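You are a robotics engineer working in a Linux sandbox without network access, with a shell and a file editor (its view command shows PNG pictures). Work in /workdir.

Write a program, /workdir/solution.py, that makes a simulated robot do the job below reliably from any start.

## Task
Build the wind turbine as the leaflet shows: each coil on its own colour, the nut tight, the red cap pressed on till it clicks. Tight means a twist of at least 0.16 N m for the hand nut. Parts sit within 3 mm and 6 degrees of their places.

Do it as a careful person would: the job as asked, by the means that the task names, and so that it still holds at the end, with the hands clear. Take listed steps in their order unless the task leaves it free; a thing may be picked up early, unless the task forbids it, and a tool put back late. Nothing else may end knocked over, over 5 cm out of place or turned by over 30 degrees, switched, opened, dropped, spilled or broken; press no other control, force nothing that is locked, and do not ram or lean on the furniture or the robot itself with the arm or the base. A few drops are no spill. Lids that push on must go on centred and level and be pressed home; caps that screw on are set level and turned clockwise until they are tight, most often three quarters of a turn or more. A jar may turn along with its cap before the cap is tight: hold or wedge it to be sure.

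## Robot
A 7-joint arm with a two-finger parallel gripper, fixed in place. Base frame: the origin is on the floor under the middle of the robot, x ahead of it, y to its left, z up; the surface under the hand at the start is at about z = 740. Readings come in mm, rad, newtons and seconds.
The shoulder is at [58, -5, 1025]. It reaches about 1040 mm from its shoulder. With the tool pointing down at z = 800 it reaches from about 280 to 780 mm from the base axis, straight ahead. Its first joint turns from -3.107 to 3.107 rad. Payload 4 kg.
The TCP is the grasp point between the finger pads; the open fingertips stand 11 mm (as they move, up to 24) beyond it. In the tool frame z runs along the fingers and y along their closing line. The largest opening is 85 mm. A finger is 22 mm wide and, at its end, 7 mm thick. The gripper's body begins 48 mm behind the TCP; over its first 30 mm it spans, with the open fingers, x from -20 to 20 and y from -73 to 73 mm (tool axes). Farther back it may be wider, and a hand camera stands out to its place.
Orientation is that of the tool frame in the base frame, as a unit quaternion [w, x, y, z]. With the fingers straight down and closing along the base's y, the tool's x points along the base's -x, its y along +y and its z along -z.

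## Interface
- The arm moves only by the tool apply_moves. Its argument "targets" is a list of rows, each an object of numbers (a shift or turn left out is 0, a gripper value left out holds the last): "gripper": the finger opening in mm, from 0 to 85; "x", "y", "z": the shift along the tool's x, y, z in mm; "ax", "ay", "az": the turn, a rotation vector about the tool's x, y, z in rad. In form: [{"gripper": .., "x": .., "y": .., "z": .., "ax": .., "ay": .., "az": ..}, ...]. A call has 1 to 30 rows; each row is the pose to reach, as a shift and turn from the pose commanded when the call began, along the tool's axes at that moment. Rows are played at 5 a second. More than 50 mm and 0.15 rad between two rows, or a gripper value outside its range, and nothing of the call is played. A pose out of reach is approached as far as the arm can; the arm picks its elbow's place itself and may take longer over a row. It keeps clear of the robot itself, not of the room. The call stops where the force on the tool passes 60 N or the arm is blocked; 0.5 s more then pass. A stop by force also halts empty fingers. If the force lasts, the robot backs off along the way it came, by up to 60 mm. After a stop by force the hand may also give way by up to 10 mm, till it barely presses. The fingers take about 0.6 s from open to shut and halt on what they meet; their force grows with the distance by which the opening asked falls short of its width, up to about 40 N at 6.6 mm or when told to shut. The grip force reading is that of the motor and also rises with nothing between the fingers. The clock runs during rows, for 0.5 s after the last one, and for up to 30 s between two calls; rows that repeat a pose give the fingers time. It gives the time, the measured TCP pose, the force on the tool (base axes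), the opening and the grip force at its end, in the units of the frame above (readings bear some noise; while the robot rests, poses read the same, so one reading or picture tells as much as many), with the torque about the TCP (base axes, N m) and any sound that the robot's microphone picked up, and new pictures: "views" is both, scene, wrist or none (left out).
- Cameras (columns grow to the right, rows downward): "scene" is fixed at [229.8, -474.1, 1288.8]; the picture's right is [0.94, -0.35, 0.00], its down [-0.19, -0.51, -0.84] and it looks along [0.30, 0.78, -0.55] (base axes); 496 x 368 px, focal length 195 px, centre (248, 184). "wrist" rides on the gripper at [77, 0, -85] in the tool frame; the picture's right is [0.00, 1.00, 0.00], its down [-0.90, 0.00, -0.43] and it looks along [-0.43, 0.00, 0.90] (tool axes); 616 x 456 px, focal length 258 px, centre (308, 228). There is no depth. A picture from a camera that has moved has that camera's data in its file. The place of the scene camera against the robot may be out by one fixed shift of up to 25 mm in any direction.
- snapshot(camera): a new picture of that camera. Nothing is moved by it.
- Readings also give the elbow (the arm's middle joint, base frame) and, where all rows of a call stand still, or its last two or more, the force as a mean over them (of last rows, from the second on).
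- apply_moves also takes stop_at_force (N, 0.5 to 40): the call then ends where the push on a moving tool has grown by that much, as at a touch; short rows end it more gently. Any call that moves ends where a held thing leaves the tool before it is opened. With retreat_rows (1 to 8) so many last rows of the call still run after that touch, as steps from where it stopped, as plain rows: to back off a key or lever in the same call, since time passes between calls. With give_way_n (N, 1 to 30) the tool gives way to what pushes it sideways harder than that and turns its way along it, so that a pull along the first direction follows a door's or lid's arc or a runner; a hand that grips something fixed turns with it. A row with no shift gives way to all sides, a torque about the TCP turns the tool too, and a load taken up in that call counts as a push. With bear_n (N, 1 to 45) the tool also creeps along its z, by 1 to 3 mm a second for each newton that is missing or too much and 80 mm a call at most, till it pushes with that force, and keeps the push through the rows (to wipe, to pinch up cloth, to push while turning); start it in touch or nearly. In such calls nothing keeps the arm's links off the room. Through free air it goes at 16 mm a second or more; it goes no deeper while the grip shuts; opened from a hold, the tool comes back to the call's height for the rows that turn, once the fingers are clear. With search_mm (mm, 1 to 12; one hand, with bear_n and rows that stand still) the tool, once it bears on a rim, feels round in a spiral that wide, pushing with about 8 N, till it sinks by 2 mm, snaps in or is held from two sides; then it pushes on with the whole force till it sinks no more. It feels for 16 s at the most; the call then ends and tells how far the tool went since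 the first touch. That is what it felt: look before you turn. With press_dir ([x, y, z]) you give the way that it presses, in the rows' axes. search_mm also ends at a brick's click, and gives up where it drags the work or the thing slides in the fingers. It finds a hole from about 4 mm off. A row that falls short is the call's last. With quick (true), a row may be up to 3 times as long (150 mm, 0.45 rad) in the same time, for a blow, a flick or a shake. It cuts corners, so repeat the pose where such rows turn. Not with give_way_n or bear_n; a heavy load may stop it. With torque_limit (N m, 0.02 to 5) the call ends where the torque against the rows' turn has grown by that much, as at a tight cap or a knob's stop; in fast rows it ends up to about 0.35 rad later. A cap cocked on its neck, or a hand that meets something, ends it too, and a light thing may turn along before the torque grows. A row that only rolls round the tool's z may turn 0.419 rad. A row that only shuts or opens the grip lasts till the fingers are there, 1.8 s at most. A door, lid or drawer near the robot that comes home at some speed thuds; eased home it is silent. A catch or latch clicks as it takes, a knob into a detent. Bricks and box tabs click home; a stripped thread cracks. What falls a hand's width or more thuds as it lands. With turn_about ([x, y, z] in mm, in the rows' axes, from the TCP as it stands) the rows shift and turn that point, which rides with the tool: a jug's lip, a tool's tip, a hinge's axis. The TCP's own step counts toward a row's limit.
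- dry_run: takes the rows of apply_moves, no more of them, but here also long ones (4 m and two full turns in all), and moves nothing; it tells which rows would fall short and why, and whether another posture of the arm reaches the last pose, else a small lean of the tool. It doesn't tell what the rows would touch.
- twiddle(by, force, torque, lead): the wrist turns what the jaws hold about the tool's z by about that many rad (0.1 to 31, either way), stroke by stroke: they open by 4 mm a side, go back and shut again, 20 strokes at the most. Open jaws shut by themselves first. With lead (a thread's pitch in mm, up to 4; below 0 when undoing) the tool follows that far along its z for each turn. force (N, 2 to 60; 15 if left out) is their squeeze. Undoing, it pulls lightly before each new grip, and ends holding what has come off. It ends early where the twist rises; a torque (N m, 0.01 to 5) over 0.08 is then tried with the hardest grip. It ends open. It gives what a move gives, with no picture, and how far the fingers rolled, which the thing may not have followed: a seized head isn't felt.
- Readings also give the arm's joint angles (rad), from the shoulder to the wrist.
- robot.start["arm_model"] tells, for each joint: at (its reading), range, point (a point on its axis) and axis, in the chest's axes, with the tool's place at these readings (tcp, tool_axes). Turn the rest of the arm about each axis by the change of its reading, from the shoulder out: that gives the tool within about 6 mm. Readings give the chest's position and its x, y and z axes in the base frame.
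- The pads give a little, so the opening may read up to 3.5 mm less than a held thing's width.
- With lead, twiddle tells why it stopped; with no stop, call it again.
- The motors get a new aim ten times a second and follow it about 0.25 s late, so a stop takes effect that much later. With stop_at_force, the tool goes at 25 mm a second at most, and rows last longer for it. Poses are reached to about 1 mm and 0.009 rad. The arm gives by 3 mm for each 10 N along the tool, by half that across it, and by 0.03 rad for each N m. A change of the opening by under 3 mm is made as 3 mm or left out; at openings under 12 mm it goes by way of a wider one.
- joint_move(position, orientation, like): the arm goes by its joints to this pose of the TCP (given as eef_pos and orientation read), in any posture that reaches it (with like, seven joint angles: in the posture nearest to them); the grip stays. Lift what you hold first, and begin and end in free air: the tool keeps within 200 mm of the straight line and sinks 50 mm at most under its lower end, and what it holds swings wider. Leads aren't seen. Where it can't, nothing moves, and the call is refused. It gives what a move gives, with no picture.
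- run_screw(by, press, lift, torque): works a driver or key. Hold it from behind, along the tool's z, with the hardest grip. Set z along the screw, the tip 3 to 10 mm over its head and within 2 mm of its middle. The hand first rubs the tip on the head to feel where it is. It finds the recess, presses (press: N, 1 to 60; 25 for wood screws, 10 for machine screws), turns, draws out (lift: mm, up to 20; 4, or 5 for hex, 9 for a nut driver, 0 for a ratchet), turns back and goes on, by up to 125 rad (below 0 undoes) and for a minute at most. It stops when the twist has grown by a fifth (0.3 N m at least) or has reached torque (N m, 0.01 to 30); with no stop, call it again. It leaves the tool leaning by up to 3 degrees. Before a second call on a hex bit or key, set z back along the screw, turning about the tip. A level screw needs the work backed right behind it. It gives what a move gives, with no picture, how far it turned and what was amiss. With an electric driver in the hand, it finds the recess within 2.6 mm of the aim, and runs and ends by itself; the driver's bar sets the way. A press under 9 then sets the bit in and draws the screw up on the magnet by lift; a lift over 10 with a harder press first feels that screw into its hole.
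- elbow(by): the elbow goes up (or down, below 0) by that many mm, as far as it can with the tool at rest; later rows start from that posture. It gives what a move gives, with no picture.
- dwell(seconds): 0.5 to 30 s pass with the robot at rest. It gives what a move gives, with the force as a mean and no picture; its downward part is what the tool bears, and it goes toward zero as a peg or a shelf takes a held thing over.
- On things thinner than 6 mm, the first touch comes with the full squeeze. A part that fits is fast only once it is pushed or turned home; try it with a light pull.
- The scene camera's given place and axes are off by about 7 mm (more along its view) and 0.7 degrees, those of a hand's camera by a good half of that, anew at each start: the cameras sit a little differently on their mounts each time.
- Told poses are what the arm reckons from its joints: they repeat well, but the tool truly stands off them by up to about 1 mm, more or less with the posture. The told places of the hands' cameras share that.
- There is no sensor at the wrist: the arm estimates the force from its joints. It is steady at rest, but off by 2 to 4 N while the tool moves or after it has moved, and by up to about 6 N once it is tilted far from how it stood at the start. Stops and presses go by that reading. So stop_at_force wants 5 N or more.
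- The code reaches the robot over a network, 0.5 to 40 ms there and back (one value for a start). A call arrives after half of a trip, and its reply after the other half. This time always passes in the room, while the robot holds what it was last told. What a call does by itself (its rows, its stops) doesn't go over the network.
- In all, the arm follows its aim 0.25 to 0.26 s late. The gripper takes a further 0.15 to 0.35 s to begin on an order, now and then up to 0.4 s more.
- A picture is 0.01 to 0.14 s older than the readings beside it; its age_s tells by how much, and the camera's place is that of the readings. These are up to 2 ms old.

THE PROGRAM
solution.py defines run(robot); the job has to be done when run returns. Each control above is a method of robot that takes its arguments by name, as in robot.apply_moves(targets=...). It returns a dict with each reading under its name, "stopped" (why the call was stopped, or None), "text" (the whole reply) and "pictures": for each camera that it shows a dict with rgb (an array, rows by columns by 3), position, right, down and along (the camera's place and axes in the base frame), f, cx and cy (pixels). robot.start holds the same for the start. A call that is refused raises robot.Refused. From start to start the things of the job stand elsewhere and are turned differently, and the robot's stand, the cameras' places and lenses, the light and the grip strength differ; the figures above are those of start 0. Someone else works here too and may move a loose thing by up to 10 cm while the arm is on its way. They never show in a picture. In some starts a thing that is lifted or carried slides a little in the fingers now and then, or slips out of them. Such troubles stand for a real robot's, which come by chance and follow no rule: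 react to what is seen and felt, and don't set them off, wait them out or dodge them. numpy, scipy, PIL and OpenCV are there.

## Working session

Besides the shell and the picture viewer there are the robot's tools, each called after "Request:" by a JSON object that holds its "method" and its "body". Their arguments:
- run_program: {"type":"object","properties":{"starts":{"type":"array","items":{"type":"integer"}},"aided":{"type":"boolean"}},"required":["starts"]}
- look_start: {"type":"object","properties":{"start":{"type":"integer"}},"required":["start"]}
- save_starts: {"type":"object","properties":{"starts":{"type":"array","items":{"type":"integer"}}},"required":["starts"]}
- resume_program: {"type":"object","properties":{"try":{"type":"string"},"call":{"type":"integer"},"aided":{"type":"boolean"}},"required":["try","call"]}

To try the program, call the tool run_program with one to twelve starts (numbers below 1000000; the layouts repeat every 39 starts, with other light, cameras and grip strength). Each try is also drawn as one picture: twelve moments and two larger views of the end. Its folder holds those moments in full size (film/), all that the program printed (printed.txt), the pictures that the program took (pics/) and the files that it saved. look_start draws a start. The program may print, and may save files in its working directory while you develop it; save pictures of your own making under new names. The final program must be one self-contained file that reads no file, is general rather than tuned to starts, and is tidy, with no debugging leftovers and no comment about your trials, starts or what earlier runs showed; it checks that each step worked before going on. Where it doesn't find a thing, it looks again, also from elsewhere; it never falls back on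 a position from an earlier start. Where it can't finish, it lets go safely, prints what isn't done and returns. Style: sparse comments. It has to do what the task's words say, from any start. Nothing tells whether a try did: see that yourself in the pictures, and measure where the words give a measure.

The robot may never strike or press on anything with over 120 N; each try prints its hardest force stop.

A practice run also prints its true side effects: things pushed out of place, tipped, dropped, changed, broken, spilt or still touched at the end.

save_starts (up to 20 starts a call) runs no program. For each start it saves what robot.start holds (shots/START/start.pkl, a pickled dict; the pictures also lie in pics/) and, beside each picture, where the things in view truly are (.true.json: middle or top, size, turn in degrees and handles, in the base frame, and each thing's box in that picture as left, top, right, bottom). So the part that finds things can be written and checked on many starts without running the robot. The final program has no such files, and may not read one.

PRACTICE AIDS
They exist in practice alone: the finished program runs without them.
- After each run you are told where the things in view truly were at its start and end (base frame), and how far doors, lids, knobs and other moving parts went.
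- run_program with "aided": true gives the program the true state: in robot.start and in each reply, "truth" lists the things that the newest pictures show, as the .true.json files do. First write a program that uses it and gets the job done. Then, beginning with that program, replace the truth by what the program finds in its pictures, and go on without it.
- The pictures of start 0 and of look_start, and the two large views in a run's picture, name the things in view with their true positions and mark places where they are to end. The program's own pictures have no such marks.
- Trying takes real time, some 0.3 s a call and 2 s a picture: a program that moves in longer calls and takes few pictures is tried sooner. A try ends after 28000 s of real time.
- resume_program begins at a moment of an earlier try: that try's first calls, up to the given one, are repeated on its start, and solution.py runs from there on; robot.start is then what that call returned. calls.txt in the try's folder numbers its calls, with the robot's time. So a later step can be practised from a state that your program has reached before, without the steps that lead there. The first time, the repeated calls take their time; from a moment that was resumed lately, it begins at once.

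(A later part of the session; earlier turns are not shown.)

```bash
cd /workdir && cat src/a_geom.py src/b_parts.py
```

```text
"""Builds the wind turbine kit in the leaflet's twelve steps, guided by the wrist camera."""
import copy
import itertools
from collections import namedtuple
from functools import lru_cache

import cv2
import numpy as np
from scipy.ndimage import distance_transform_edt
from scipy.optimize import least_squares
from scipy.spatial import cKDTree
from scipy.spatial.transform import Rotation

DEG = np.pi / 180
UP = np.array([0.0, 0.0, 1.0])


class Trouble(Exception):
    """A step did not work; it may be tried again."""


# ---------------------------------------------------------------- geometry

def wrap(a, period=2 * np.pi):
    return (a + period / 2) % period - period / 2


def polar(r, a, z=0.0):
    return np.stack(np.broadcast_arrays(r * np.cos(a), r * np.sin(a), z), -1)


def unit(v):
    return v / (np.linalg.norm(v, axis=-1, keepdims=True) + 1e-12)


def rot(vector):
    return Rotation.from_rotvec(vector).as_matrix()


def rotvec(matrix):
    return Rotation.from_matrix(matrix).as_rotvec()


def frame(p, R=np.eye(3)):
    T = np.eye(4)
    T[:3, :3], T[:3, 3] = R, p
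    return T


def flat(p, yaw=0.0):
    return frame(p, rot(UP * yaw))


def inv(T):
    return frame(-T[:3, :3].T @ T[:3, 3], T[:3, :3].T)


def carry(T, points):
    return points @ T[:3, :3].T + T[:3, 3]


def shifted(T, d):
    return frame(T[:3, 3] + d, T[:3, :3])


def raised(poses, by):
    return poses + np.outer([0, 0, by, 0], [0, 0, 0, 1])


def yaw_of(T):
    return np.arctan2(-T[0, 1], T[1, 1])


def tilt_of(T):
    return np.arccos(np.clip(T[2, 2], -1, 1))


def steps(start, goal, length, angle):
    """Evenly spaced poses that lead straight to the goal."""
    d, turn = goal[:3, 3] - start[:3, 3], rotvec(goal[:3, :3] @ start[:3, :3].T)
    n = int(max(np.linalg.norm(d) / length, np.linalg.norm(turn) / angle)) + 1
    return [frame(start[:3, 3] + d * t, rot(turn * t) @ start[:3, :3]) for t in np.arange(1, n + 1) / n]


def gap(a, b):
    return float(np.hypot(a[0] - b[0], a[1] - b[1]))


def attitude(yaw, lean=0.0):
    """Tool axes: the camera's side points along yaw, and the hand leans over to that side."""
    yaw, lean = np.broadcast_arrays(yaw, lean)
    x = polar(np.cos(lean), yaw, -np.sin(lean))
    y = polar(1.0, yaw - np.pi / 2)
    return np.stack([x, y, np.cross(x, y)], -1)


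def heading(T):
    """Yaw and lean of a tool pose."""
    return np.arctan2(T[..., 0, 1], -T[..., 1, 1]), np.arctan2(-T[..., 2, 0], -T[..., 2, 2])


# ---------------------------------------------------------------- arm and hand

SHOULDER = np.array([60.0, 0.0, 1025.0])
UPPER_ARM, FOREARM, HAND_LENGTH = 420.8, 314.3, 309.5
LENS = frame([77.0, 0.0, -84.3], rot([0, -0.4446, 0]) @ rot(UP * np.pi / 2))


def azimuth(p):
    return np.arctan2(p[..., 1], p[..., 0] - SHOULDER[0])


def posture(p, R):
    """Elbow-up joint angles, their least room to a limit (rad), the elbow and the wrist."""
    x, z = R[..., 0], R[..., 2]
    wrist = p - HAND_LENGTH * z
    az, w = azimuth(wrist), wrist - SHOULDER
    fold = ((w ** 2).sum(-1) - UPPER_ARM ** 2 - FOREARM ** 2) / (2 * UPPER_ARM * FOREARM)
    q4 = np.arccos(np.clip(fold, -1, 1))
    q2 = (np.arctan2(np.hypot(w[..., 0], w[..., 1]), w[..., 2])
          - np.arctan2(FOREARM * np.sin(q4), UPPER_ARM + FOREARM * np.cos(q4)))
    fore = polar(np.sin(q2 + q4), az, np.cos(q2 + q4))
    under = polar(np.cos(q2 + q4), az, -np.sin(q2 + q4))
    along = (z * fore).sum(-1)
    q6 = np.arccos(np.clip(along, -1, 1))
    q5 = np.arctan2((z * polar(1.0, az - np.pi / 2)).sum(-1), (z * under).sum(-1))
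    x0 = unit(fore - along[..., None] * z)
    q7 = np.arctan2((np.cross(x, x0) * z).sum(-1), (x0 * x).sum(-1))
    room = np.min([q4 - 0.3, 2.45 - q4, q6 - 0.3, 2.0 - q6, 2.2 - abs(q5), 2.92 - abs(q7)], 0)
    elbow = SHOULDER + UPPER_ARM * polar(np.sin(q2), az, np.cos(q2))
    return np.stack([az, q2, 0 * az, q4, q5, q6, q7], -1), room, elbow, wrist


def tip_length(opening):
    """How far the fingertips stand beyond the TCP; they swing out as they close."""
    return 11 + 0.93 * (np.sqrt(57.15 ** 2 - (opening / 2 - 5) ** 2) - 43.1)


def hand_boxes(opening):
    """The gripper as boxes (low corner, high corner) in the tool frame; the two pads come first."""
    y, z = opening / 2, tip_length(opening)
    finger = [([-11, y, z - 10], [11, y + 8, z]), ([-11, y, z - 38], [11, y + 13, z - 10]),
              ([-14, y, z - 56], [14, y + 29, z - 38]), ([-20, 0, -96], [20, max(66, y + 31), z - 52])]
    boxes = []
    for lo, hi in finger:
        boxes += [(lo, hi), ([lo[0], -hi[1], lo[2]], [hi[0], -lo[1], hi[2]])]
    return np.array(boxes, float)


def box_spheres(lo, hi, radius):
    axes = [np.linspace(a + radius, b - radius, int((b - a) / radius / 1.4 + 0.6))
            if b - a > 2 * radius else [(a + b) / 2] for a, b in zip(lo, hi)]
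    return [(*c, radius * 1.22) for c in itertools.product(*axes)]


@lru_cache
def hand_spheres(opening):
    """The hand with its camera, its boxes and the wrist, as spheres (x, y, z, radius)."""
    spheres = []
    for (lo, hi), radius in zip(hand_boxes(opening), (4, 4, 6.5, 6.5, 9, 9, 11, 11)):
        spheres += box_spheres(lo, hi, radius)
    spheres += box_spheres([-53, -18, -129], [-30, 18, -89], 7)
    spheres += box_spheres([58, -15, -124], [99, 15, -88], 10)
    spheres += box_spheres([37, -46, -172], [88, 46, -144], 13)
    spheres += [(48, 0, -122, 10)] + [(0, 0, z, 40) for z in range(-115, -250, -20)]
    spheres += [(0, 0, z, 52) for z in (-265, -290, -315)]
    return np.array(spheres)


# ---------------------------------------------------------------- the kit (mm, z up from a part's foot)

BORE, SEAT_CIRCLE, INNER_PEGS, OUTER_PEGS = 5.35, 56.0, 22.0, 76.0
BASE_TOP, SHAFT_STEP, SHAFT_TOP = 18.0, 221.0, 247.0
SCOOP_ARC, SCOOP_HEIGHT = 27.0, 60.0
COLOURS = ("yellow", "blue", "red")
FALLEN = 20 * DEG
THIRDS = np.arange(3) * 120 * DEG
CHANNELS = {"light": (0.3, 0.55, 0.15), "red": (1, -1, 0), "yellow": (0, 1, -1), "blue": (-1, 0, 1),
            "teal": (-1, 0.85, 0), "warm": (1, 0, -1)}
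CHANNEL_INDEX = {name: i for i, name in enumerate(CHANNELS)}


class Shape:
    """A part as upright cylinders, and as edge points with the contrast to expect across them.

    An edge's sign is 1 where its channel is stronger inside, -1 where it is weaker and 0 for any contrast.
    """

    def __init__(self, radius, height, period=None, open_side=-np.inf):
        self.radius, self.height, self.period, self.open_side = radius, height, period, open_side
        self.solids, self.rims, self.flanks = np.zeros((0, 5)), np.zeros((0, 12)), np.zeros((0, 7))
        self.fallen = self

    def solid(self, r, z0, z1, at=(0, 0)):
        self.solids = np.vstack([self.solids, [at[0], at[1], r, z0, z1]])

    def rim(self, r, z, channel, sign, at=(0, 0), count=None, arc=(0, 360), outline=False, facing=0):
        count = count or int(np.clip(2.2 * r, 10, 90))
        a = (arc[0] + (arc[1] - arc[0]) * (np.arange(count) + 0.5) / count) * DEG
        tags = np.tile([CHANNEL_INDEX[channel], sign, outline], (count, 1))
        outward = polar(1.0 - abs(facing), a, facing)
        rows = np.c_[polar(r, a, z) + [at[0], at[1], 0], polar(1.0, a + np.pi / 2), outward, tags]
        self.rims = np.vstack([self.rims, rows])

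    def flank(self, r, heights, channel, sign, at=(0, 0), slope=0.0):
        for z in heights:
            self.flanks = np.vstack([self.flanks, [at[0], at[1], z, r, slope, CHANNEL_INDEX[channel], sign]])

    def two_faced(self):
        """Gives the shape a twin, for when it has fallen over, with its top's edges on the underside as well."""
        self.fallen = twin = copy.copy(self)
        under = self.rims[self.rims[:, 11] == 0] * [1, 1, -1, 1, 1, 1, 1, 1, -1, 1, 1, 1]
        under[:, 2] += self.height
        twin.rims = np.vstack([self.rims, under])
        return twin

    def spheres(self):
        """A rough hull, as rows of x, y, z and radius."""
        if self.period == 2 * np.pi:
            rings = [polar(SCOOP_ARC, np.linspace(0, np.pi, 9), z) for z in np.linspace(6, 62, 7)]
        else:
            top = min(self.height, 16) - 5
            rings = [polar(r, np.arange(0, 6.28, 12 / max(r, 12)), z)
                     for r in np.arange(self.radius - 6, 0, -12) for z in (5, top)]
        points = np.vstack(rings)
        return np.c_[points, np.full(len(points), 6.5)]

    def edges(self, eye):
        """Points, normals of their planes through the eye (outward) and tags (channel, sign, outline)."""
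        points, outward = self.rims[:, :3], self.rims[:, 6:9]
        normals = unit(np.cross(self.rims[:, 3:6], points - eye))
        normals *= np.sign((normals * outward).sum(1))[:, None]
        # What is marked on a face is lost when that is seen from the side.
        ok = (abs(unit(points - eye)[:, 2]) > 0.3) | (np.hypot(*points[:, :2].T) > 0.9 * self.radius)
        ok |= self.rims[:, 11] > 0
        found = [(points[ok], normals[ok], self.rims[ok, 9:])]
        centre, r, slope = self.flanks[:, :3], self.flanks[:, 3], self.flanks[:, 4]
        to_eye = eye - centre
        cosine = (r - np.tan(slope) * to_eye[:, 2]) / (np.hypot(to_eye[:, 0], to_eye[:, 1]) + 1e-9)
        for side in (-1, 1):
            a = np.arctan2(to_eye[:, 1], to_eye[:, 0]) + side * np.arccos(np.clip(cosine, -1, 1))
            points = centre + polar(r, a)
            ok = (abs(cosine) < 1) & (points[:, 1] > self.open_side)
            found.append((points[ok], polar(np.cos(slope), a, np.sin(slope))[ok],
                          np.c_[self.flanks[:, 5:], np.ones(len(r))][ok]))
        return [np.concatenate(column) for column in zip(*found)]


def seat_offset(k):
    """Coil seat k of the base; the base's x points to a yellow seat."""
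    return polar(SEAT_CIRCLE, k * 60 * DEG, BASE_TOP)


def base_shape():
    shape = Shape(85, SHAFT_TOP, np.pi)
    shape.thickness = BASE_TOP
    shape.solid(85, 0, BASE_TOP)
    shape.solid(12, 0, 28)
    shape.solid(5, 0, SHAFT_TOP)
    for k in range(6):
        shape.solid(4, 0, 32, seat_offset(k))
        shape.rim(23.15, BASE_TOP, COLOURS[k % 3], 1, seat_offset(k), 30)
    return shape


def coil_shape(colour):
    shape = Shape(18, 16)
    shape.solid(18, 0, 16)
    shape.rim(18, 16, colour, 1)
    shape.rim(5.3, 16, "light", -1, count=16)
    twin = shape.two_faced()
    twin.flank(17.3, (4, 6, 8, 10, 12), "warm", 1)
    for z, facing in ((2, 1), (14, -1)) if colour != "red" else ():
        twin.rim(17.7, z, colour, 1, facing=facing)
    return shape


def bearing_shape():
    shape = Shape(15, 12)
    shape.solid(15, 0, 12)
    shape.rim(12.2, 12, "light", -1, count=32)
    shape.rim(8.3, 12, "light", 1, count=24)
    twin = shape.two_faced()
    twin.flank(15, (2, 4, 6, 8, 10), "light", 0)
    for z in (0.3, 11.7):
        twin.rim(14.9, z, "light", 0, outline=True, count=44)
    return shape


def bush_shape():
    shape = Shape(11, 12)
    shape.solid(10.8, 0.8, 11.7)
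    shape.rim(10.7, 11.6, "yellow", 1, outline=True, count=32)
    shape.rim(10.7, 1.0, "yellow", 1, outline=True, count=32)
    shape.flank(10.8, (3, 6, 9), "yellow", 1)
    shape.rim(5.35, 11.3, "light", -1, count=20)
    shape.two_faced()
    return shape


def nut_shape():
    shape = Shape(15.5, 14)
    shape.solid(15.7, 2.8, 11.2)
    shape.solid(12, 0, 13.3)
    shape.rim(15.7, 11.2, "light", -1, outline=True, count=44)
    shape.rim(15.7, 2.8, "light", -1, outline=True, count=44)
    shape.flank(15.7, (4, 7, 10), "light", -1)
    shape.rim(4.24, 13, "light", -1, count=14)
    shape.two_faced()
    return shape


def cap_shape():
    shape = Shape(11, 22)
    shape.solid(11, 0, 9)
    shape.solid(7, 9, 18)
    shape.rim(10.9, 0.2, "red", 1, outline=True, count=32)
    shape.rim(4.2, 0, "light", -1, count=16)
    shape.flank(11, (2, 4, 6), "red", 1)
    for a in np.arange(2, 80, 2) * DEG:
        shape.flank(11 * np.cos(a), [7.8 + 14 * np.sin(a)], "red", 1, slope=np.arctan(11 / 14 * np.tan(a)))
    return shape


def disc_shape(thickness, channel, sign, pegs=None, holes=False):
    shape = Shape(85, thickness + 18, 120 * DEG)
    shape.thickness, shape.pegs = thickness, pegs
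    shape.solid(85, 0, thickness)
    shape.solid(13, 0, shape.height)
    shape.rim(BORE, shape.height, "light", -1, count=20)
    for a in THIRDS:
        if holes:
            shape.rim(3.75, thickness, "light", -1, polar(OUTER_PEGS, a), 16)
        if pegs is not None:
            for r in (INNER_PEGS, OUTER_PEGS):
                shape.solid(3, 0, thickness + 10, polar(r, a + pegs))
    if holes:
        shape.rim(84.7, thickness - 0.2, channel, sign)
    else:
        shape.rim(84.8, thickness - 0.3, channel, sign, outline=True, count=60)
        shape.rim(84.8, 0.3, channel, sign, outline=True, count=60)
        for k in range(12):
            shape.rim(7.6, thickness, "light", 1, polar(SEAT_CIRCLE, (15 + 30 * k) * DEG), 12)
    return shape


def scoop_shape():
    """Its x runs from the plain post to the post with the pin; the wall bulges towards y."""
    shape = Shape(34, 70, 2 * np.pi, open_side=-7)
    for a in np.linspace(12, 168, 32) * DEG:
        shape.solid(1.8, 0, SCOOP_HEIGHT, polar(26.85, a))
    for z in (0.1, SCOOP_HEIGHT - 0.1):
        shape.rim(28.3, z, "teal", 1, count=30, arc=(15, 165), outline=True)
        shape.rim(25.4, z, "teal", -1, count=30, arc=(15, 165), outline=True)
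    heights = np.linspace(4, 56, 12)
    shape.flank(28.3, heights, "teal", 1)
    for x in (-SCOOP_ARC, SCOOP_ARC):
        shape.solid(6.3, 0, SCOOP_HEIGHT, (x, 0))
        shape.flank(6.3, heights, "teal", 1, (x, 0))
        for z in (0.3, SCOOP_HEIGHT - 0.5):
            shape.rim(6.2, z, "teal", 1, (x, 0), 18, outline=True)
    shape.solid(3, 0, 70, (SCOOP_ARC, 0))
    return shape


SHAPES = {"base": base_shape(), "bearing": bearing_shape(), "bush": bush_shape(), "nut": nut_shape(),
          "cap": cap_shape(), "scoop": scoop_shape(),
          "magnet disc": disc_shape(8, "light", -1, pegs=0.0),
          "pegged disc": disc_shape(5, "light", 1, pegs=60 * DEG, holes=True),
          "cover disc": disc_shape(5, "warm", 1, holes=True),
          **{colour + " coil": coil_shape(colour) for colour in COLOURS}}
KIT = {**dict.fromkeys(SHAPES, 1), "bearing": 2, "scoop": 6, **{colour + " coil": 2 for colour in COLOURS}}


class Thing:
    def __init__(self, kind, pose):
        self.kind, self.shape, self.pose = kind, SHAPES[kind], pose
        self.built = False

    @property
    def at(self):
        return self.pose[:3, 3]

    @property
    def slant(self):
        return np.hypot(*self.pose[:2, 2])

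    @property
    def middle(self):
        return carry(self.pose, UP * self.shape.height / 2)

    @property
    def bottom(self):
        return self.cylinders()[:, 3].min()

    def cylinders(self):
        """Upright cylinders that enclose it, as rows of x, y, radius, bottom and top in the base frame."""
        solids = self.shape.solids
        foot, top = (carry(self.pose, solids[:, [0, 1, k]]) for k in (3, 4))
        run, rise = self.slant * (solids[:, 4] - solids[:, 3]) / 2, self.slant * solids[:, 2]
        return np.c_[(foot + top)[:, :2] / 2, solids[:, 2] + run,
                     np.minimum(foot, top)[:, 2] - rise, np.maximum(foot, top)[:, 2] + rise]
```

```bash
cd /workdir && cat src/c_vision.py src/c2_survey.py
```

```text
# ---------------------------------------------------------------- seeing

def ray_hits_cylinders(eye, points, cylinders, beyond):
    """Whether the line from the eye to each point (or on past it) goes through a cylinder."""
    d = (points - eye)[:, None, :]
    o = eye[:2] - cylinders[:, :2]
    a, b = (d[..., :2] ** 2).sum(-1) + 1e-9, (d[..., :2] * o).sum(-1)
    square = b * b - a * ((o ** 2).sum(-1) - (cylinders[:, 2] - 0.45) ** 2)
    root = np.sqrt(np.maximum(square, 0))
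    dz = np.where(abs(d[..., 2]) < 1e-6, 1e-6, d[..., 2])
    low, top = (cylinders[:, 3] + 0.45 - eye[2]) / dz, (cylinders[:, 4] - 0.45 - eye[2]) / dz
    enter = np.maximum(np.maximum((-b - root) / a, np.minimum(low, top)), 0)
    leave = np.minimum(np.minimum((-b + root) / a, np.maximum(low, top)), np.where(beyond, 9.0, 1.0)[..., None])
    return ((square > 0) & (enter < leave)).any(1)


def sample(image, uv):
    if not len(uv):
        return np.zeros(uv.shape[:-1])
    where = np.float32(uv).reshape(len(uv), -1, 2)
    return cv2.remap(image, where, None, cv2.INTER_LINEAR, borderMode=cv2.BORDER_REPLICATE).reshape(uv.shape[:-1])


class View:
    """A wrist picture, with the tool's pose and the camera's mounting error applied."""

    def __init__(self, picture, opening, mount, gains):
        axes = np.c_[picture["right"], picture["down"], picture["along"]]
        self.told = frame(picture["position"], Rotation.from_matrix(axes).as_matrix())
        self.tool = self.told @ inv(LENS)
        self.f, self.centre = picture["f"], np.array([picture["cx"], picture["cy"]]) - 0.5
        self.opening = opening
        self.rgb = cv2.GaussianBlur(picture["rgb"].astype(np.float32), (0, 0), 0.6)
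        self.tint(gains)
        self.remount(mount)

    def tint(self, gains):
        self.rgb *= np.float32(gains)
        self.channels = [self.rgb @ np.float32(weights) for weights in CHANNELS.values()]

    def remount(self, mount):
        self.pose = self.told @ frame(mount[:3], rot(mount[3:] / 100))
        self.eye = self.pose[:3, 3]

    def project(self, points):
        local = (points - self.eye) @ self.pose[:3, :3]
        return self.f * local[..., :2] / np.maximum(local[..., 2:], 1.0) + self.centre

    def shows(self, points, margin=1.2, beyond=False):
        """Whether points lie in the picture and clear of the hand (or, with beyond, of its backdrop too)."""
        uv = self.project(points)
        inside = ((uv > 3) & (uv < np.array(self.rgb.shape[1::-1]) - 4)).all(-1)
        back = inv(self.tool)
        eye = carry(back, self.eye)
        d = carry(back, points) - eye
        d[abs(d) < 1e-6] = 1e-6
        for lo, hi in hand_boxes(self.opening):
            a, b = (lo - margin - eye) / d, (hi + margin - eye) / d
            enter, leave = np.minimum(a, b).max(-1), np.maximum(a, b).min(-1)
            inside &= ~((enter < leave) & (leave > 0) & (beyond | (enter < 1)))
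        return inside

    def edges(self, shape, pose, others=()):
        """The shape's visible edge points (own frame), their picture normals, channels and signs."""
        eye = carry(inv(pose), self.eye)
        points, normals, tags = (shape.fallen if tilt_of(pose) > FALLEN else shape).edges(eye)
        world, outline = carry(pose, points), tags[:, 2] > 0
        seen = self.shows(world, beyond=outline) & ~ray_hits_cylinders(eye, points, shape.solids, outline)
        for thing in others:
            if gap(thing.at, pose[:3, 3]) < 300:
                alike = outline & (thing.shape is shape)
                seen &= ~ray_hits_cylinders(self.eye, world, thing.cylinders() + [0, 0, 1.5, 0, 0.5], alike)
        across = unit(normals @ pose[:3, :3].T @ self.pose[:3, :2])
        return points[seen], across[seen], tags[seen, 0].astype(int), tags[seen, 1]

    def contrast(self, uv, across, channel, sign, width=0.75):
        """The step across each edge; uv has a row of trial places for each edge point."""
        uv, across = np.float32(uv), np.float32(across * width)[:, None]
        step = np.zeros(uv.shape[:-1], np.float32)
        for c in np.unique(channel):
            k = channel == c
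            step[k] = sample(self.channels[c], uv[k] - across[k]) - sample(self.channels[c], uv[k] + across[k])
        return np.where(sign[:, None] == 0, abs(step), step * np.float32(sign)[:, None])

    def match(self, shape, pose, others, reach):
        """Pairs the shape's edge points with edges of the picture within reach pixels."""
        points, across, channel, sign = self.edges(shape, pose, others)
        uv, t = self.project(carry(pose, points)), np.arange(-reach, reach + 0.01, 0.25)
        step = self.contrast(uv[:, None] + across[:, None] * t[:, None], across, channel, sign)
        best = (step * (1 - 0.3 * (t / reach) ** 2)).argmax(1) if len(uv) else np.zeros(0, int)
        k, i = np.clip(best, 1, len(t) - 2), np.arange(len(uv))
        before, peak, after = step[i, k - 1], step[i, k], step[i, k + 1]
        offset = t[k] + 0.25 * np.clip((before - after) / (2 * (before - 2 * peak + after) - 1e-6), -1, 1)
        good = (best == k) & (peak > 4)
        weight = np.minimum(peak[good] / 15, 1)
        return Match(self, points[good], (uv + across * offset[:, None])[good], across[good], weight, len(uv))


class Match(namedtuple("Match", "view points targets across weight visible")):
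    def errors(self, pose):
        return ((self.view.project(carry(pose, self.points)) - self.targets) * self.across).sum(1)

    def met(self, pose):
        return (self.weight * (abs(self.errors(pose)) < 0.9)).sum()


Fit = namedtuple("Fit", "pose quality count")
ON_TABLE = (30, 30, 0, 0, 0, 1)


def better(likely, other):
    return other if other.quality > likely.quality + 0.15 else likely


def nudged(pose, x):
    return frame(pose[:3, 3] + x[:3], rot(x[3:]) @ pose[:3, :3])


def agreement(views, shape, pose, others, shifts, width=1.3):
    """For each shift of a pose, how many of its edge points meet an edge; and how many are in sight."""
    score, count = np.zeros(len(shifts)), 0
    for view in views:
        points, across, channel, sign = view.edges(shape, pose, others)
        uv = view.project(carry(pose, points)[:, None] + shifts)
        score += np.tanh(view.contrast(uv, across, channel, sign, width) / 25).sum(0)
        count += len(points)
    return score, count


def search(views, shape, pose, others=(), span=6.0, turn=0.0, step=1.0, axes=np.eye(3)):
    """The best pose round a guess, on a grid of shifts along two of the axes and turns about the third."""
    ticks = [np.arange(-int(s / step), int(s / step) + 1) * step for s in np.broadcast_to(span, 2)]
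    shifts = np.array(list(itertools.product(*ticks, [0]))) @ axes.T
    notch = 1.3 * step / shape.radius
    best = (-np.inf, pose)
    for a in sorted(np.arange(-int(turn / notch), int(turn / notch) + 1) * notch, key=abs):
        trial = nudged(pose, np.r_[0, 0, 0, axes[:, 2] * a])
        score, _ = agreement(views, shape, trial, others, shifts)
        if score.max() > best[0]:
            best = (score.max(), shifted(trial, shifts[score.argmax()]))
    return best[1]


def refine(views, shape, guess, others=(), freedom=ON_TABLE, reaches=(3.5, 2, 1.5), axes=np.eye(3)):
    """Fits a shape's edges; freedom is how far it may be off along the axes and about them."""
    freedom = np.array(freedom, float)
    freedom[5] *= shape.period is not None or axes[:, 2] @ guess[:3, 2] < np.cos(FALLEN)
    free = np.eye(6)[freedom > 0] * freedom @ np.kron(np.eye(2), axes.T)
    x = np.zeros(len(free))
    for reach in reaches:
        matches = [view.match(shape, nudged(guess, x @ free), others, reach) for view in views]
        if sum(len(m.points) for m in matches) < 8:
            return Fit(guess, 0.0, sum(m.visible for m in matches))
        for _ in range(2):
            pose = nudged(guess, x @ free)
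            weights = [m.weight / np.hypot(1, m.errors(pose) / (0.35 * reach)) for m in matches]

            def residuals(x):
                moved = nudged(guess, x @ free)
                return np.concatenate([m.errors(moved) * w for m, w in zip(matches, weights)] + [1.5 * x])

            x = least_squares(residuals, x, max_nfev=6).x
    pose, count = nudged(guess, x @ free), sum(m.visible for m in matches)
    return Fit(pose, sum(m.met(pose) for m in matches) / count, count)


def find_pegs(views, kind, pose):
    """Of the poses that look alike but for the pegs or the pin, the one at which the pictures show these."""
    if kind == "magnet disc":
        pegs = [polar(r, a, z) for r in (INNER_PEGS, OUTER_PEGS) for a in THIRDS for z in (11, 14, 17)]
        poses = [pose @ flat([0, 0, 0], k * 30 * DEG) for k in range(4)]
    elif kind == "scoop" and tilt_of(pose) > FALLEN:
        pegs = [polar(SCOOP_ARC, 0.0, z) for z in (64, 66, 68)]
        poses = [pose, pose @ frame(UP * SCOOP_HEIGHT, rot([0, np.pi, 0]))]
    else:
        return pose
    pegs = (np.array(pegs)[:, None] + polar(1.5, THIRDS)).reshape(-1, 3)
    body = SHAPES[kind].solids[SHAPES[kind].solids[:, 2] != 3]
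    slopes = [np.hypot(*np.gradient(v.channels[0])) for v in views]

    def roughness(trial):
        points, values = carry(trial, pegs), [0.0]
        for view, slope in zip(views, slopes):
            hidden = ray_hits_cylinders(carry(inv(trial), view.eye), pegs, body + [0, 0, 2, 0, 2], False)
            values += list(np.log1p(sample(slope, view.project(points[view.shows(points, 4) & ~hidden]))))
        return np.mean(values)

    return max(poses, key=roughness)


def calibrate(views, base, mount, height_freedom):
    """The camera's mounting error and the base's pose that best explain views of it, and the worst view's fit."""
    shape, x = SHAPES["base"], np.r_[mount, np.zeros(4)]

    def apply(x):
        for view in views:
            view.remount(x[:6])
        return nudged(base, np.r_[x[6:8], x[8] * height_freedom, 0, 0, x[9] / 100])

    for reach in (3.5, 2.5, 1.5):
        pose = apply(x)
        starts = [search([v], shape, pose, (), 14, step=2) if reach > 3 else pose for v in views]
        matches = [v.match(shape, start, (), reach) for v, start in zip(views, starts)]

        def residuals(x):
            moved = apply(x)
            return np.concatenate([m.errors(moved) * m.weight for m in matches] + [x[:9] * 0.1])

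        x = least_squares(residuals, x, loss="soft_l1", f_scale=0.4).x
    pose = apply(x)
    return x[:6], pose, min(m.met(pose) / m.visible for m in matches if m.visible > 60)


# ---------------------------------------------------------------- finding things on the table

CELL, CORNER, CELLS = 1.5, np.array([180.0, -720.0]), (600, 1060)


def radial_probes(*rings):
    """Point pairs (stronger, weaker) and a channel, from rings of (radius, radius, channel)."""
    return [(polar(strong, a), polar(weak, a), channel)
            for strong, weak, channel in rings for a in np.arange(16) * np.pi / 8]


# For each kind: the height at which to look, the probes, and the turns to try.
PROBES = {
    "base": (BASE_TOP, [(seat_offset(k) + polar(17, a), seat_offset(k) + polar(28, a), COLOURS[k % 3])
                        for k in range(6) for a in k * 60 * DEG + np.arange(4) * np.pi / 2],
             np.arange(0, 180, 6) * DEG),
    "scoop": (45, [(polar(27, a), polar(r, a), "teal") for r in (15, 39) for a in np.linspace(0, np.pi, 9)]
              + [(polar(27, a), polar(27, b), "teal") for a, b in ((0, -0.6), (np.pi, np.pi + 0.6))],
              np.arange(0, 360, 12) * DEG),
    "magnet disc": (6, radial_probes((90, 80, "light"), (92, 68, "light")), [0]),
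    "pegged disc": (5, radial_probes((80, 90, "light"), (68, 92, "light")), [0]),
    "cover disc": (5, radial_probes((80, 90, "warm")), [0]),
    "bearing": (12, radial_probes((13.6, 10.2, "light"), (6.9, 10.2, "light")), [0]),
    "bush": (10, radial_probes((8.5, 14.5, "yellow"), (8.5, 14.5, "warm")), [0]),
    "nut": (13, radial_probes((23, 13.5, "light"), (8, 1.5, "light")), [0]),
    "cap": (10, radial_probes((6, 15, "red")), [0]),
    **{c + " coil": (16, radial_probes((14.5, 22, c), (10, 2, c)), [0]) for c in COLOURS}}


class Chart:
    """Views laid over each other on a level grid, leaving out the hand and the built parts."""

    def __init__(self, views, table, built=()):
        self.views, self.table, self.layers = views, table, {}
        self.masks = [self.weights(view, built) for view in views]

    def weights(self, view, built):
        """Per pixel: most where the table is seen steeply."""
        rows, columns = view.rgb.shape[:2]
        uv = np.stack(np.meshgrid(np.arange(2, columns, 4), np.arange(2, rows, 4)), -1) - 0.5
        rays = unit(np.dstack([(uv - view.centre) / view.f, np.ones(uv.shape[:2])])) @ view.pose[:3, :3].T
        weight = view.shows(view.eye + 400 * rays, margin=5) * np.maximum(-rays[..., 2], 0) ** 4
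        for thing in built:
            cylinders = thing.cylinders() + [0, 0, 2, 0, 0]
            cylinders = cylinders[cylinders[:, 4] > self.table + 1]
            weight *= ~ray_hits_cylinders(view.eye, view.eye + rays.reshape(-1, 3) * 900, cylinders,
                                          False).reshape(weight.shape)
        return cv2.resize(weight.astype(np.float32), (columns, rows), interpolation=cv2.INTER_NEAREST)

    def warp(self, view, image, height):
        K = np.array([[view.f, 0, view.centre[0]], [0, view.f, view.centre[1]], [0, 0, 1]])
        plane = np.c_[[0, CELL, 0], [CELL, 0, 0], np.r_[CORNER, self.table + height] - view.eye]
        H = K @ view.pose[:3, :3].T @ plane
        ahead = H[2, 0] * np.arange(CELLS[1]) + H[2, 1] * np.arange(CELLS[0])[:, None] + H[2, 2] > 0
        return cv2.warpPerspective(image, H, CELLS[::-1], flags=cv2.INTER_LINEAR | cv2.WARP_INVERSE_MAP) * ahead

    def layer(self, channel, height):
        if (channel, height) not in self.layers:
            total, weight = np.zeros(CELLS, np.float32), np.full(CELLS, 1e-4, np.float32)
            for view, mask in zip(self.views, self.masks):
                total += self.warp(view, view.channels[CHANNEL_INDEX[channel]] * mask, height)
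                weight += self.warp(view, mask, height)
            self.layers[channel, height] = np.where(weight > 0.02, total / weight, np.float32(np.nan))
        return self.layers[channel, height]

    def value(self, channel, height, point):
        return sample(self.layer(channel, height), ((point[:2] - CORNER) / CELL)[None, ::-1])[0]

    def candidates(self, kind):
        """Poses on the table at which a kind's probes answer, with their scores, the best first."""
        height, probes, turns = PROBES[kind]
        pad = 66
        layers = {c: np.pad(self.layer(c, height), pad, constant_values=np.nan) for c in {p[2] for p in probes}}

        def moved(channel, offset):
            i, j = np.round(offset[:2] / CELL).astype(int) + pad
            return layers[channel][i:i + CELLS[0], j:j + CELLS[1]]

        best, yaw = np.zeros(CELLS, np.float32), np.zeros(CELLS)
        for turn in turns:
            R, score = rot(UP * turn), np.zeros(CELLS, np.float32)
            for strong, weak, channel in probes:
                step = moved(channel, R @ strong) - moved(channel, R @ weak)
                score += np.fmin(np.fmax(step, -25), 25 + 0.1 * np.fmax(step, 0))
            yaw[score > best] = turn
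            best = np.maximum(best, score)
        while best.max() > 5 * len(probes):
            i, j = np.unravel_index(best.argmax(), CELLS)
            yield flat(np.r_[CORNER + CELL * np.array([i, j]), self.table], yaw[i, j]), best[i, j] / len(probes) / 25
            cv2.circle(best, (int(j), int(i)), int(SHAPES[kind].radius / CELL), 0, -1)

    def best_views(self, point, count=3):
        seeing = [v for v in self.views if v.shows(point + UP * 10, margin=5)]
        return sorted(seeing, key=lambda v: gap(v.eye, point))[:count]

    def examine(self, kind, guess, others):
        shape, views = SHAPES[kind], self.best_views(guess[:3, 3])
        if not views:
            return Fit(guess, 0.0, 0)
        turn = {"scoop": 14 * DEG, "base": 6 * DEG}.get(kind, 0.0)
        guess = search(views, shape, guess, others, 4.5, turn, 1.5)
        if kind.endswith("disc"):
            guess = search(views, shape, guess, others, 0, 60 * DEG, 1.5)
        fit = refine(views, shape, guess, others, reaches=(2, 1.5))
        return fit._replace(pose=find_pegs(views, kind, fit.pose))

    def find(self, wanted, known, least=0.5):
        """Up to the wanted number of each kind, best fits first, clear of what is known."""
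        things = list(known)
        for group in (["base"], ["cover disc"], ["magnet disc", "pegged disc"], ["scoop"],
                      [c + " coil" for c in COLOURS] + ["bearing", "bush", "cap"], ["nut"]):
            fits = []
            for kind in filter(wanted.get, group):
                clear = (c for c in self.candidates(kind) if not any(overlap(Thing(kind, c[0]), t) for t in things))
                for guess, score in itertools.islice(clear, wanted[kind] + 5):
                    fit = self.examine(kind, guess, things)
                    fits.append((fit.quality * min(score, 1), Thing(kind, fit.pose)))
            left = dict(wanted)
            for merit, thing in sorted(fits, key=lambda f: -f[0]):
                thing.merit = merit  #dbg
                if merit > least and left[thing.kind] and not any(overlap(thing, t) for t in things):
                    left[thing.kind] -= 1
                    things.append(thing)
        return things[len(known):]

    def stub_behind(self, base):
        """Whether the black stub on the base's rim is on the side of its -x."""
        ahead, behind = (self.value("light", 12, carry(base.pose, np.array([x, 0, 0]))) for x in (93, -93))
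        return behind < ahead

    def clutter(self, things):
        """Points on whatever else stands on or behind the table, and the cells of bare table."""
        bare = np.zeros(CELLS, bool)
        for view, mask in zip(self.views, self.masks):
            rgb = cv2.blur(view.rgb, (3, 3))
            light = rgb.mean(2)
            grey = (np.ptp(rgb, axis=2) < 0.1 * light + 2) & (mask > 0.05)
            level = np.median(light[:len(light) // 2][grey[:len(light) // 2]])
            grey &= (light > 0.55 * level) & (light < 1.28 * level)
            grey = cv2.morphologyEx(grey.astype(np.float32), cv2.MORPH_OPEN, np.ones((9, 9)))
            bare |= self.warp(view, grey, 0) > 0.5
        bare = bare.astype(np.uint8)
        for thing in things:
            i, j = ((thing.at[:2] - CORNER) / CELL).astype(int)
            cv2.circle(bare, (int(j), int(i)), int((thing.shape.radius + 14) / CELL), 1, -1)
        _, labels, stats, _ = cv2.connectedComponentsWithStats(cv2.morphologyEx(bare, cv2.MORPH_OPEN, disk(5)))
        bare = (labels > 0) & (stats[labels, cv2.CC_STAT_AREA] > 15000)
        bare = cv2.morphologyEx(bare.astype(np.uint8), cv2.MORPH_CLOSE, disk(17)) > 0
        depth = distance_transform_edt(~bare)[::8, ::8] * CELL
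        behind = np.maximum.accumulate(bare, 0)[::8, ::8] & (depth > 3) & (depth < 200)
        tops = self.table + np.minimum(10 + 1.7 * depth[behind], 270)
        return np.c_[CORNER + 8 * CELL * np.argwhere(behind), tops], bare


def disk(radius):
    return cv2.getStructuringElement(cv2.MORPH_ELLIPSE, (2 * radius + 1,) * 2)


def overlap(a, b):
    if gap(a.at, b.at) > a.shape.radius + b.shape.radius:
        return False
    p, q = a.cylinders(), b.cylinders()
    apart = np.linalg.norm(p[:, None, :2] - q[:, :2], axis=-1) - p[:, None, 2] - q[:, 2]
    apart = np.maximum(apart, np.maximum(p[:, None, 3] - q[:, 4], q[:, 3] - p[:, None, 4]))
    return apart.min() < -3 or (a.kind == b.kind and np.linalg.norm(a.at - b.at) < 20)


def white_balance(views, table):
    """Gains that make the table grey, with a brightness of 130."""
    points = np.array([(x, y, table) for x in range(420, 780, 10) for y in range(-400, 600, 10)], float)
    colours = []
    for view in views:
        u, v = view.project(points[view.shows(points, margin=5)]).astype(int).T
        colours.append(view.rgb[v, u])
    colours = np.concatenate(colours) + 1
    tint = np.median(colours / colours.mean(1, keepdims=True), 0)
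    return 130 / tint / np.median(colours.mean(1))
```

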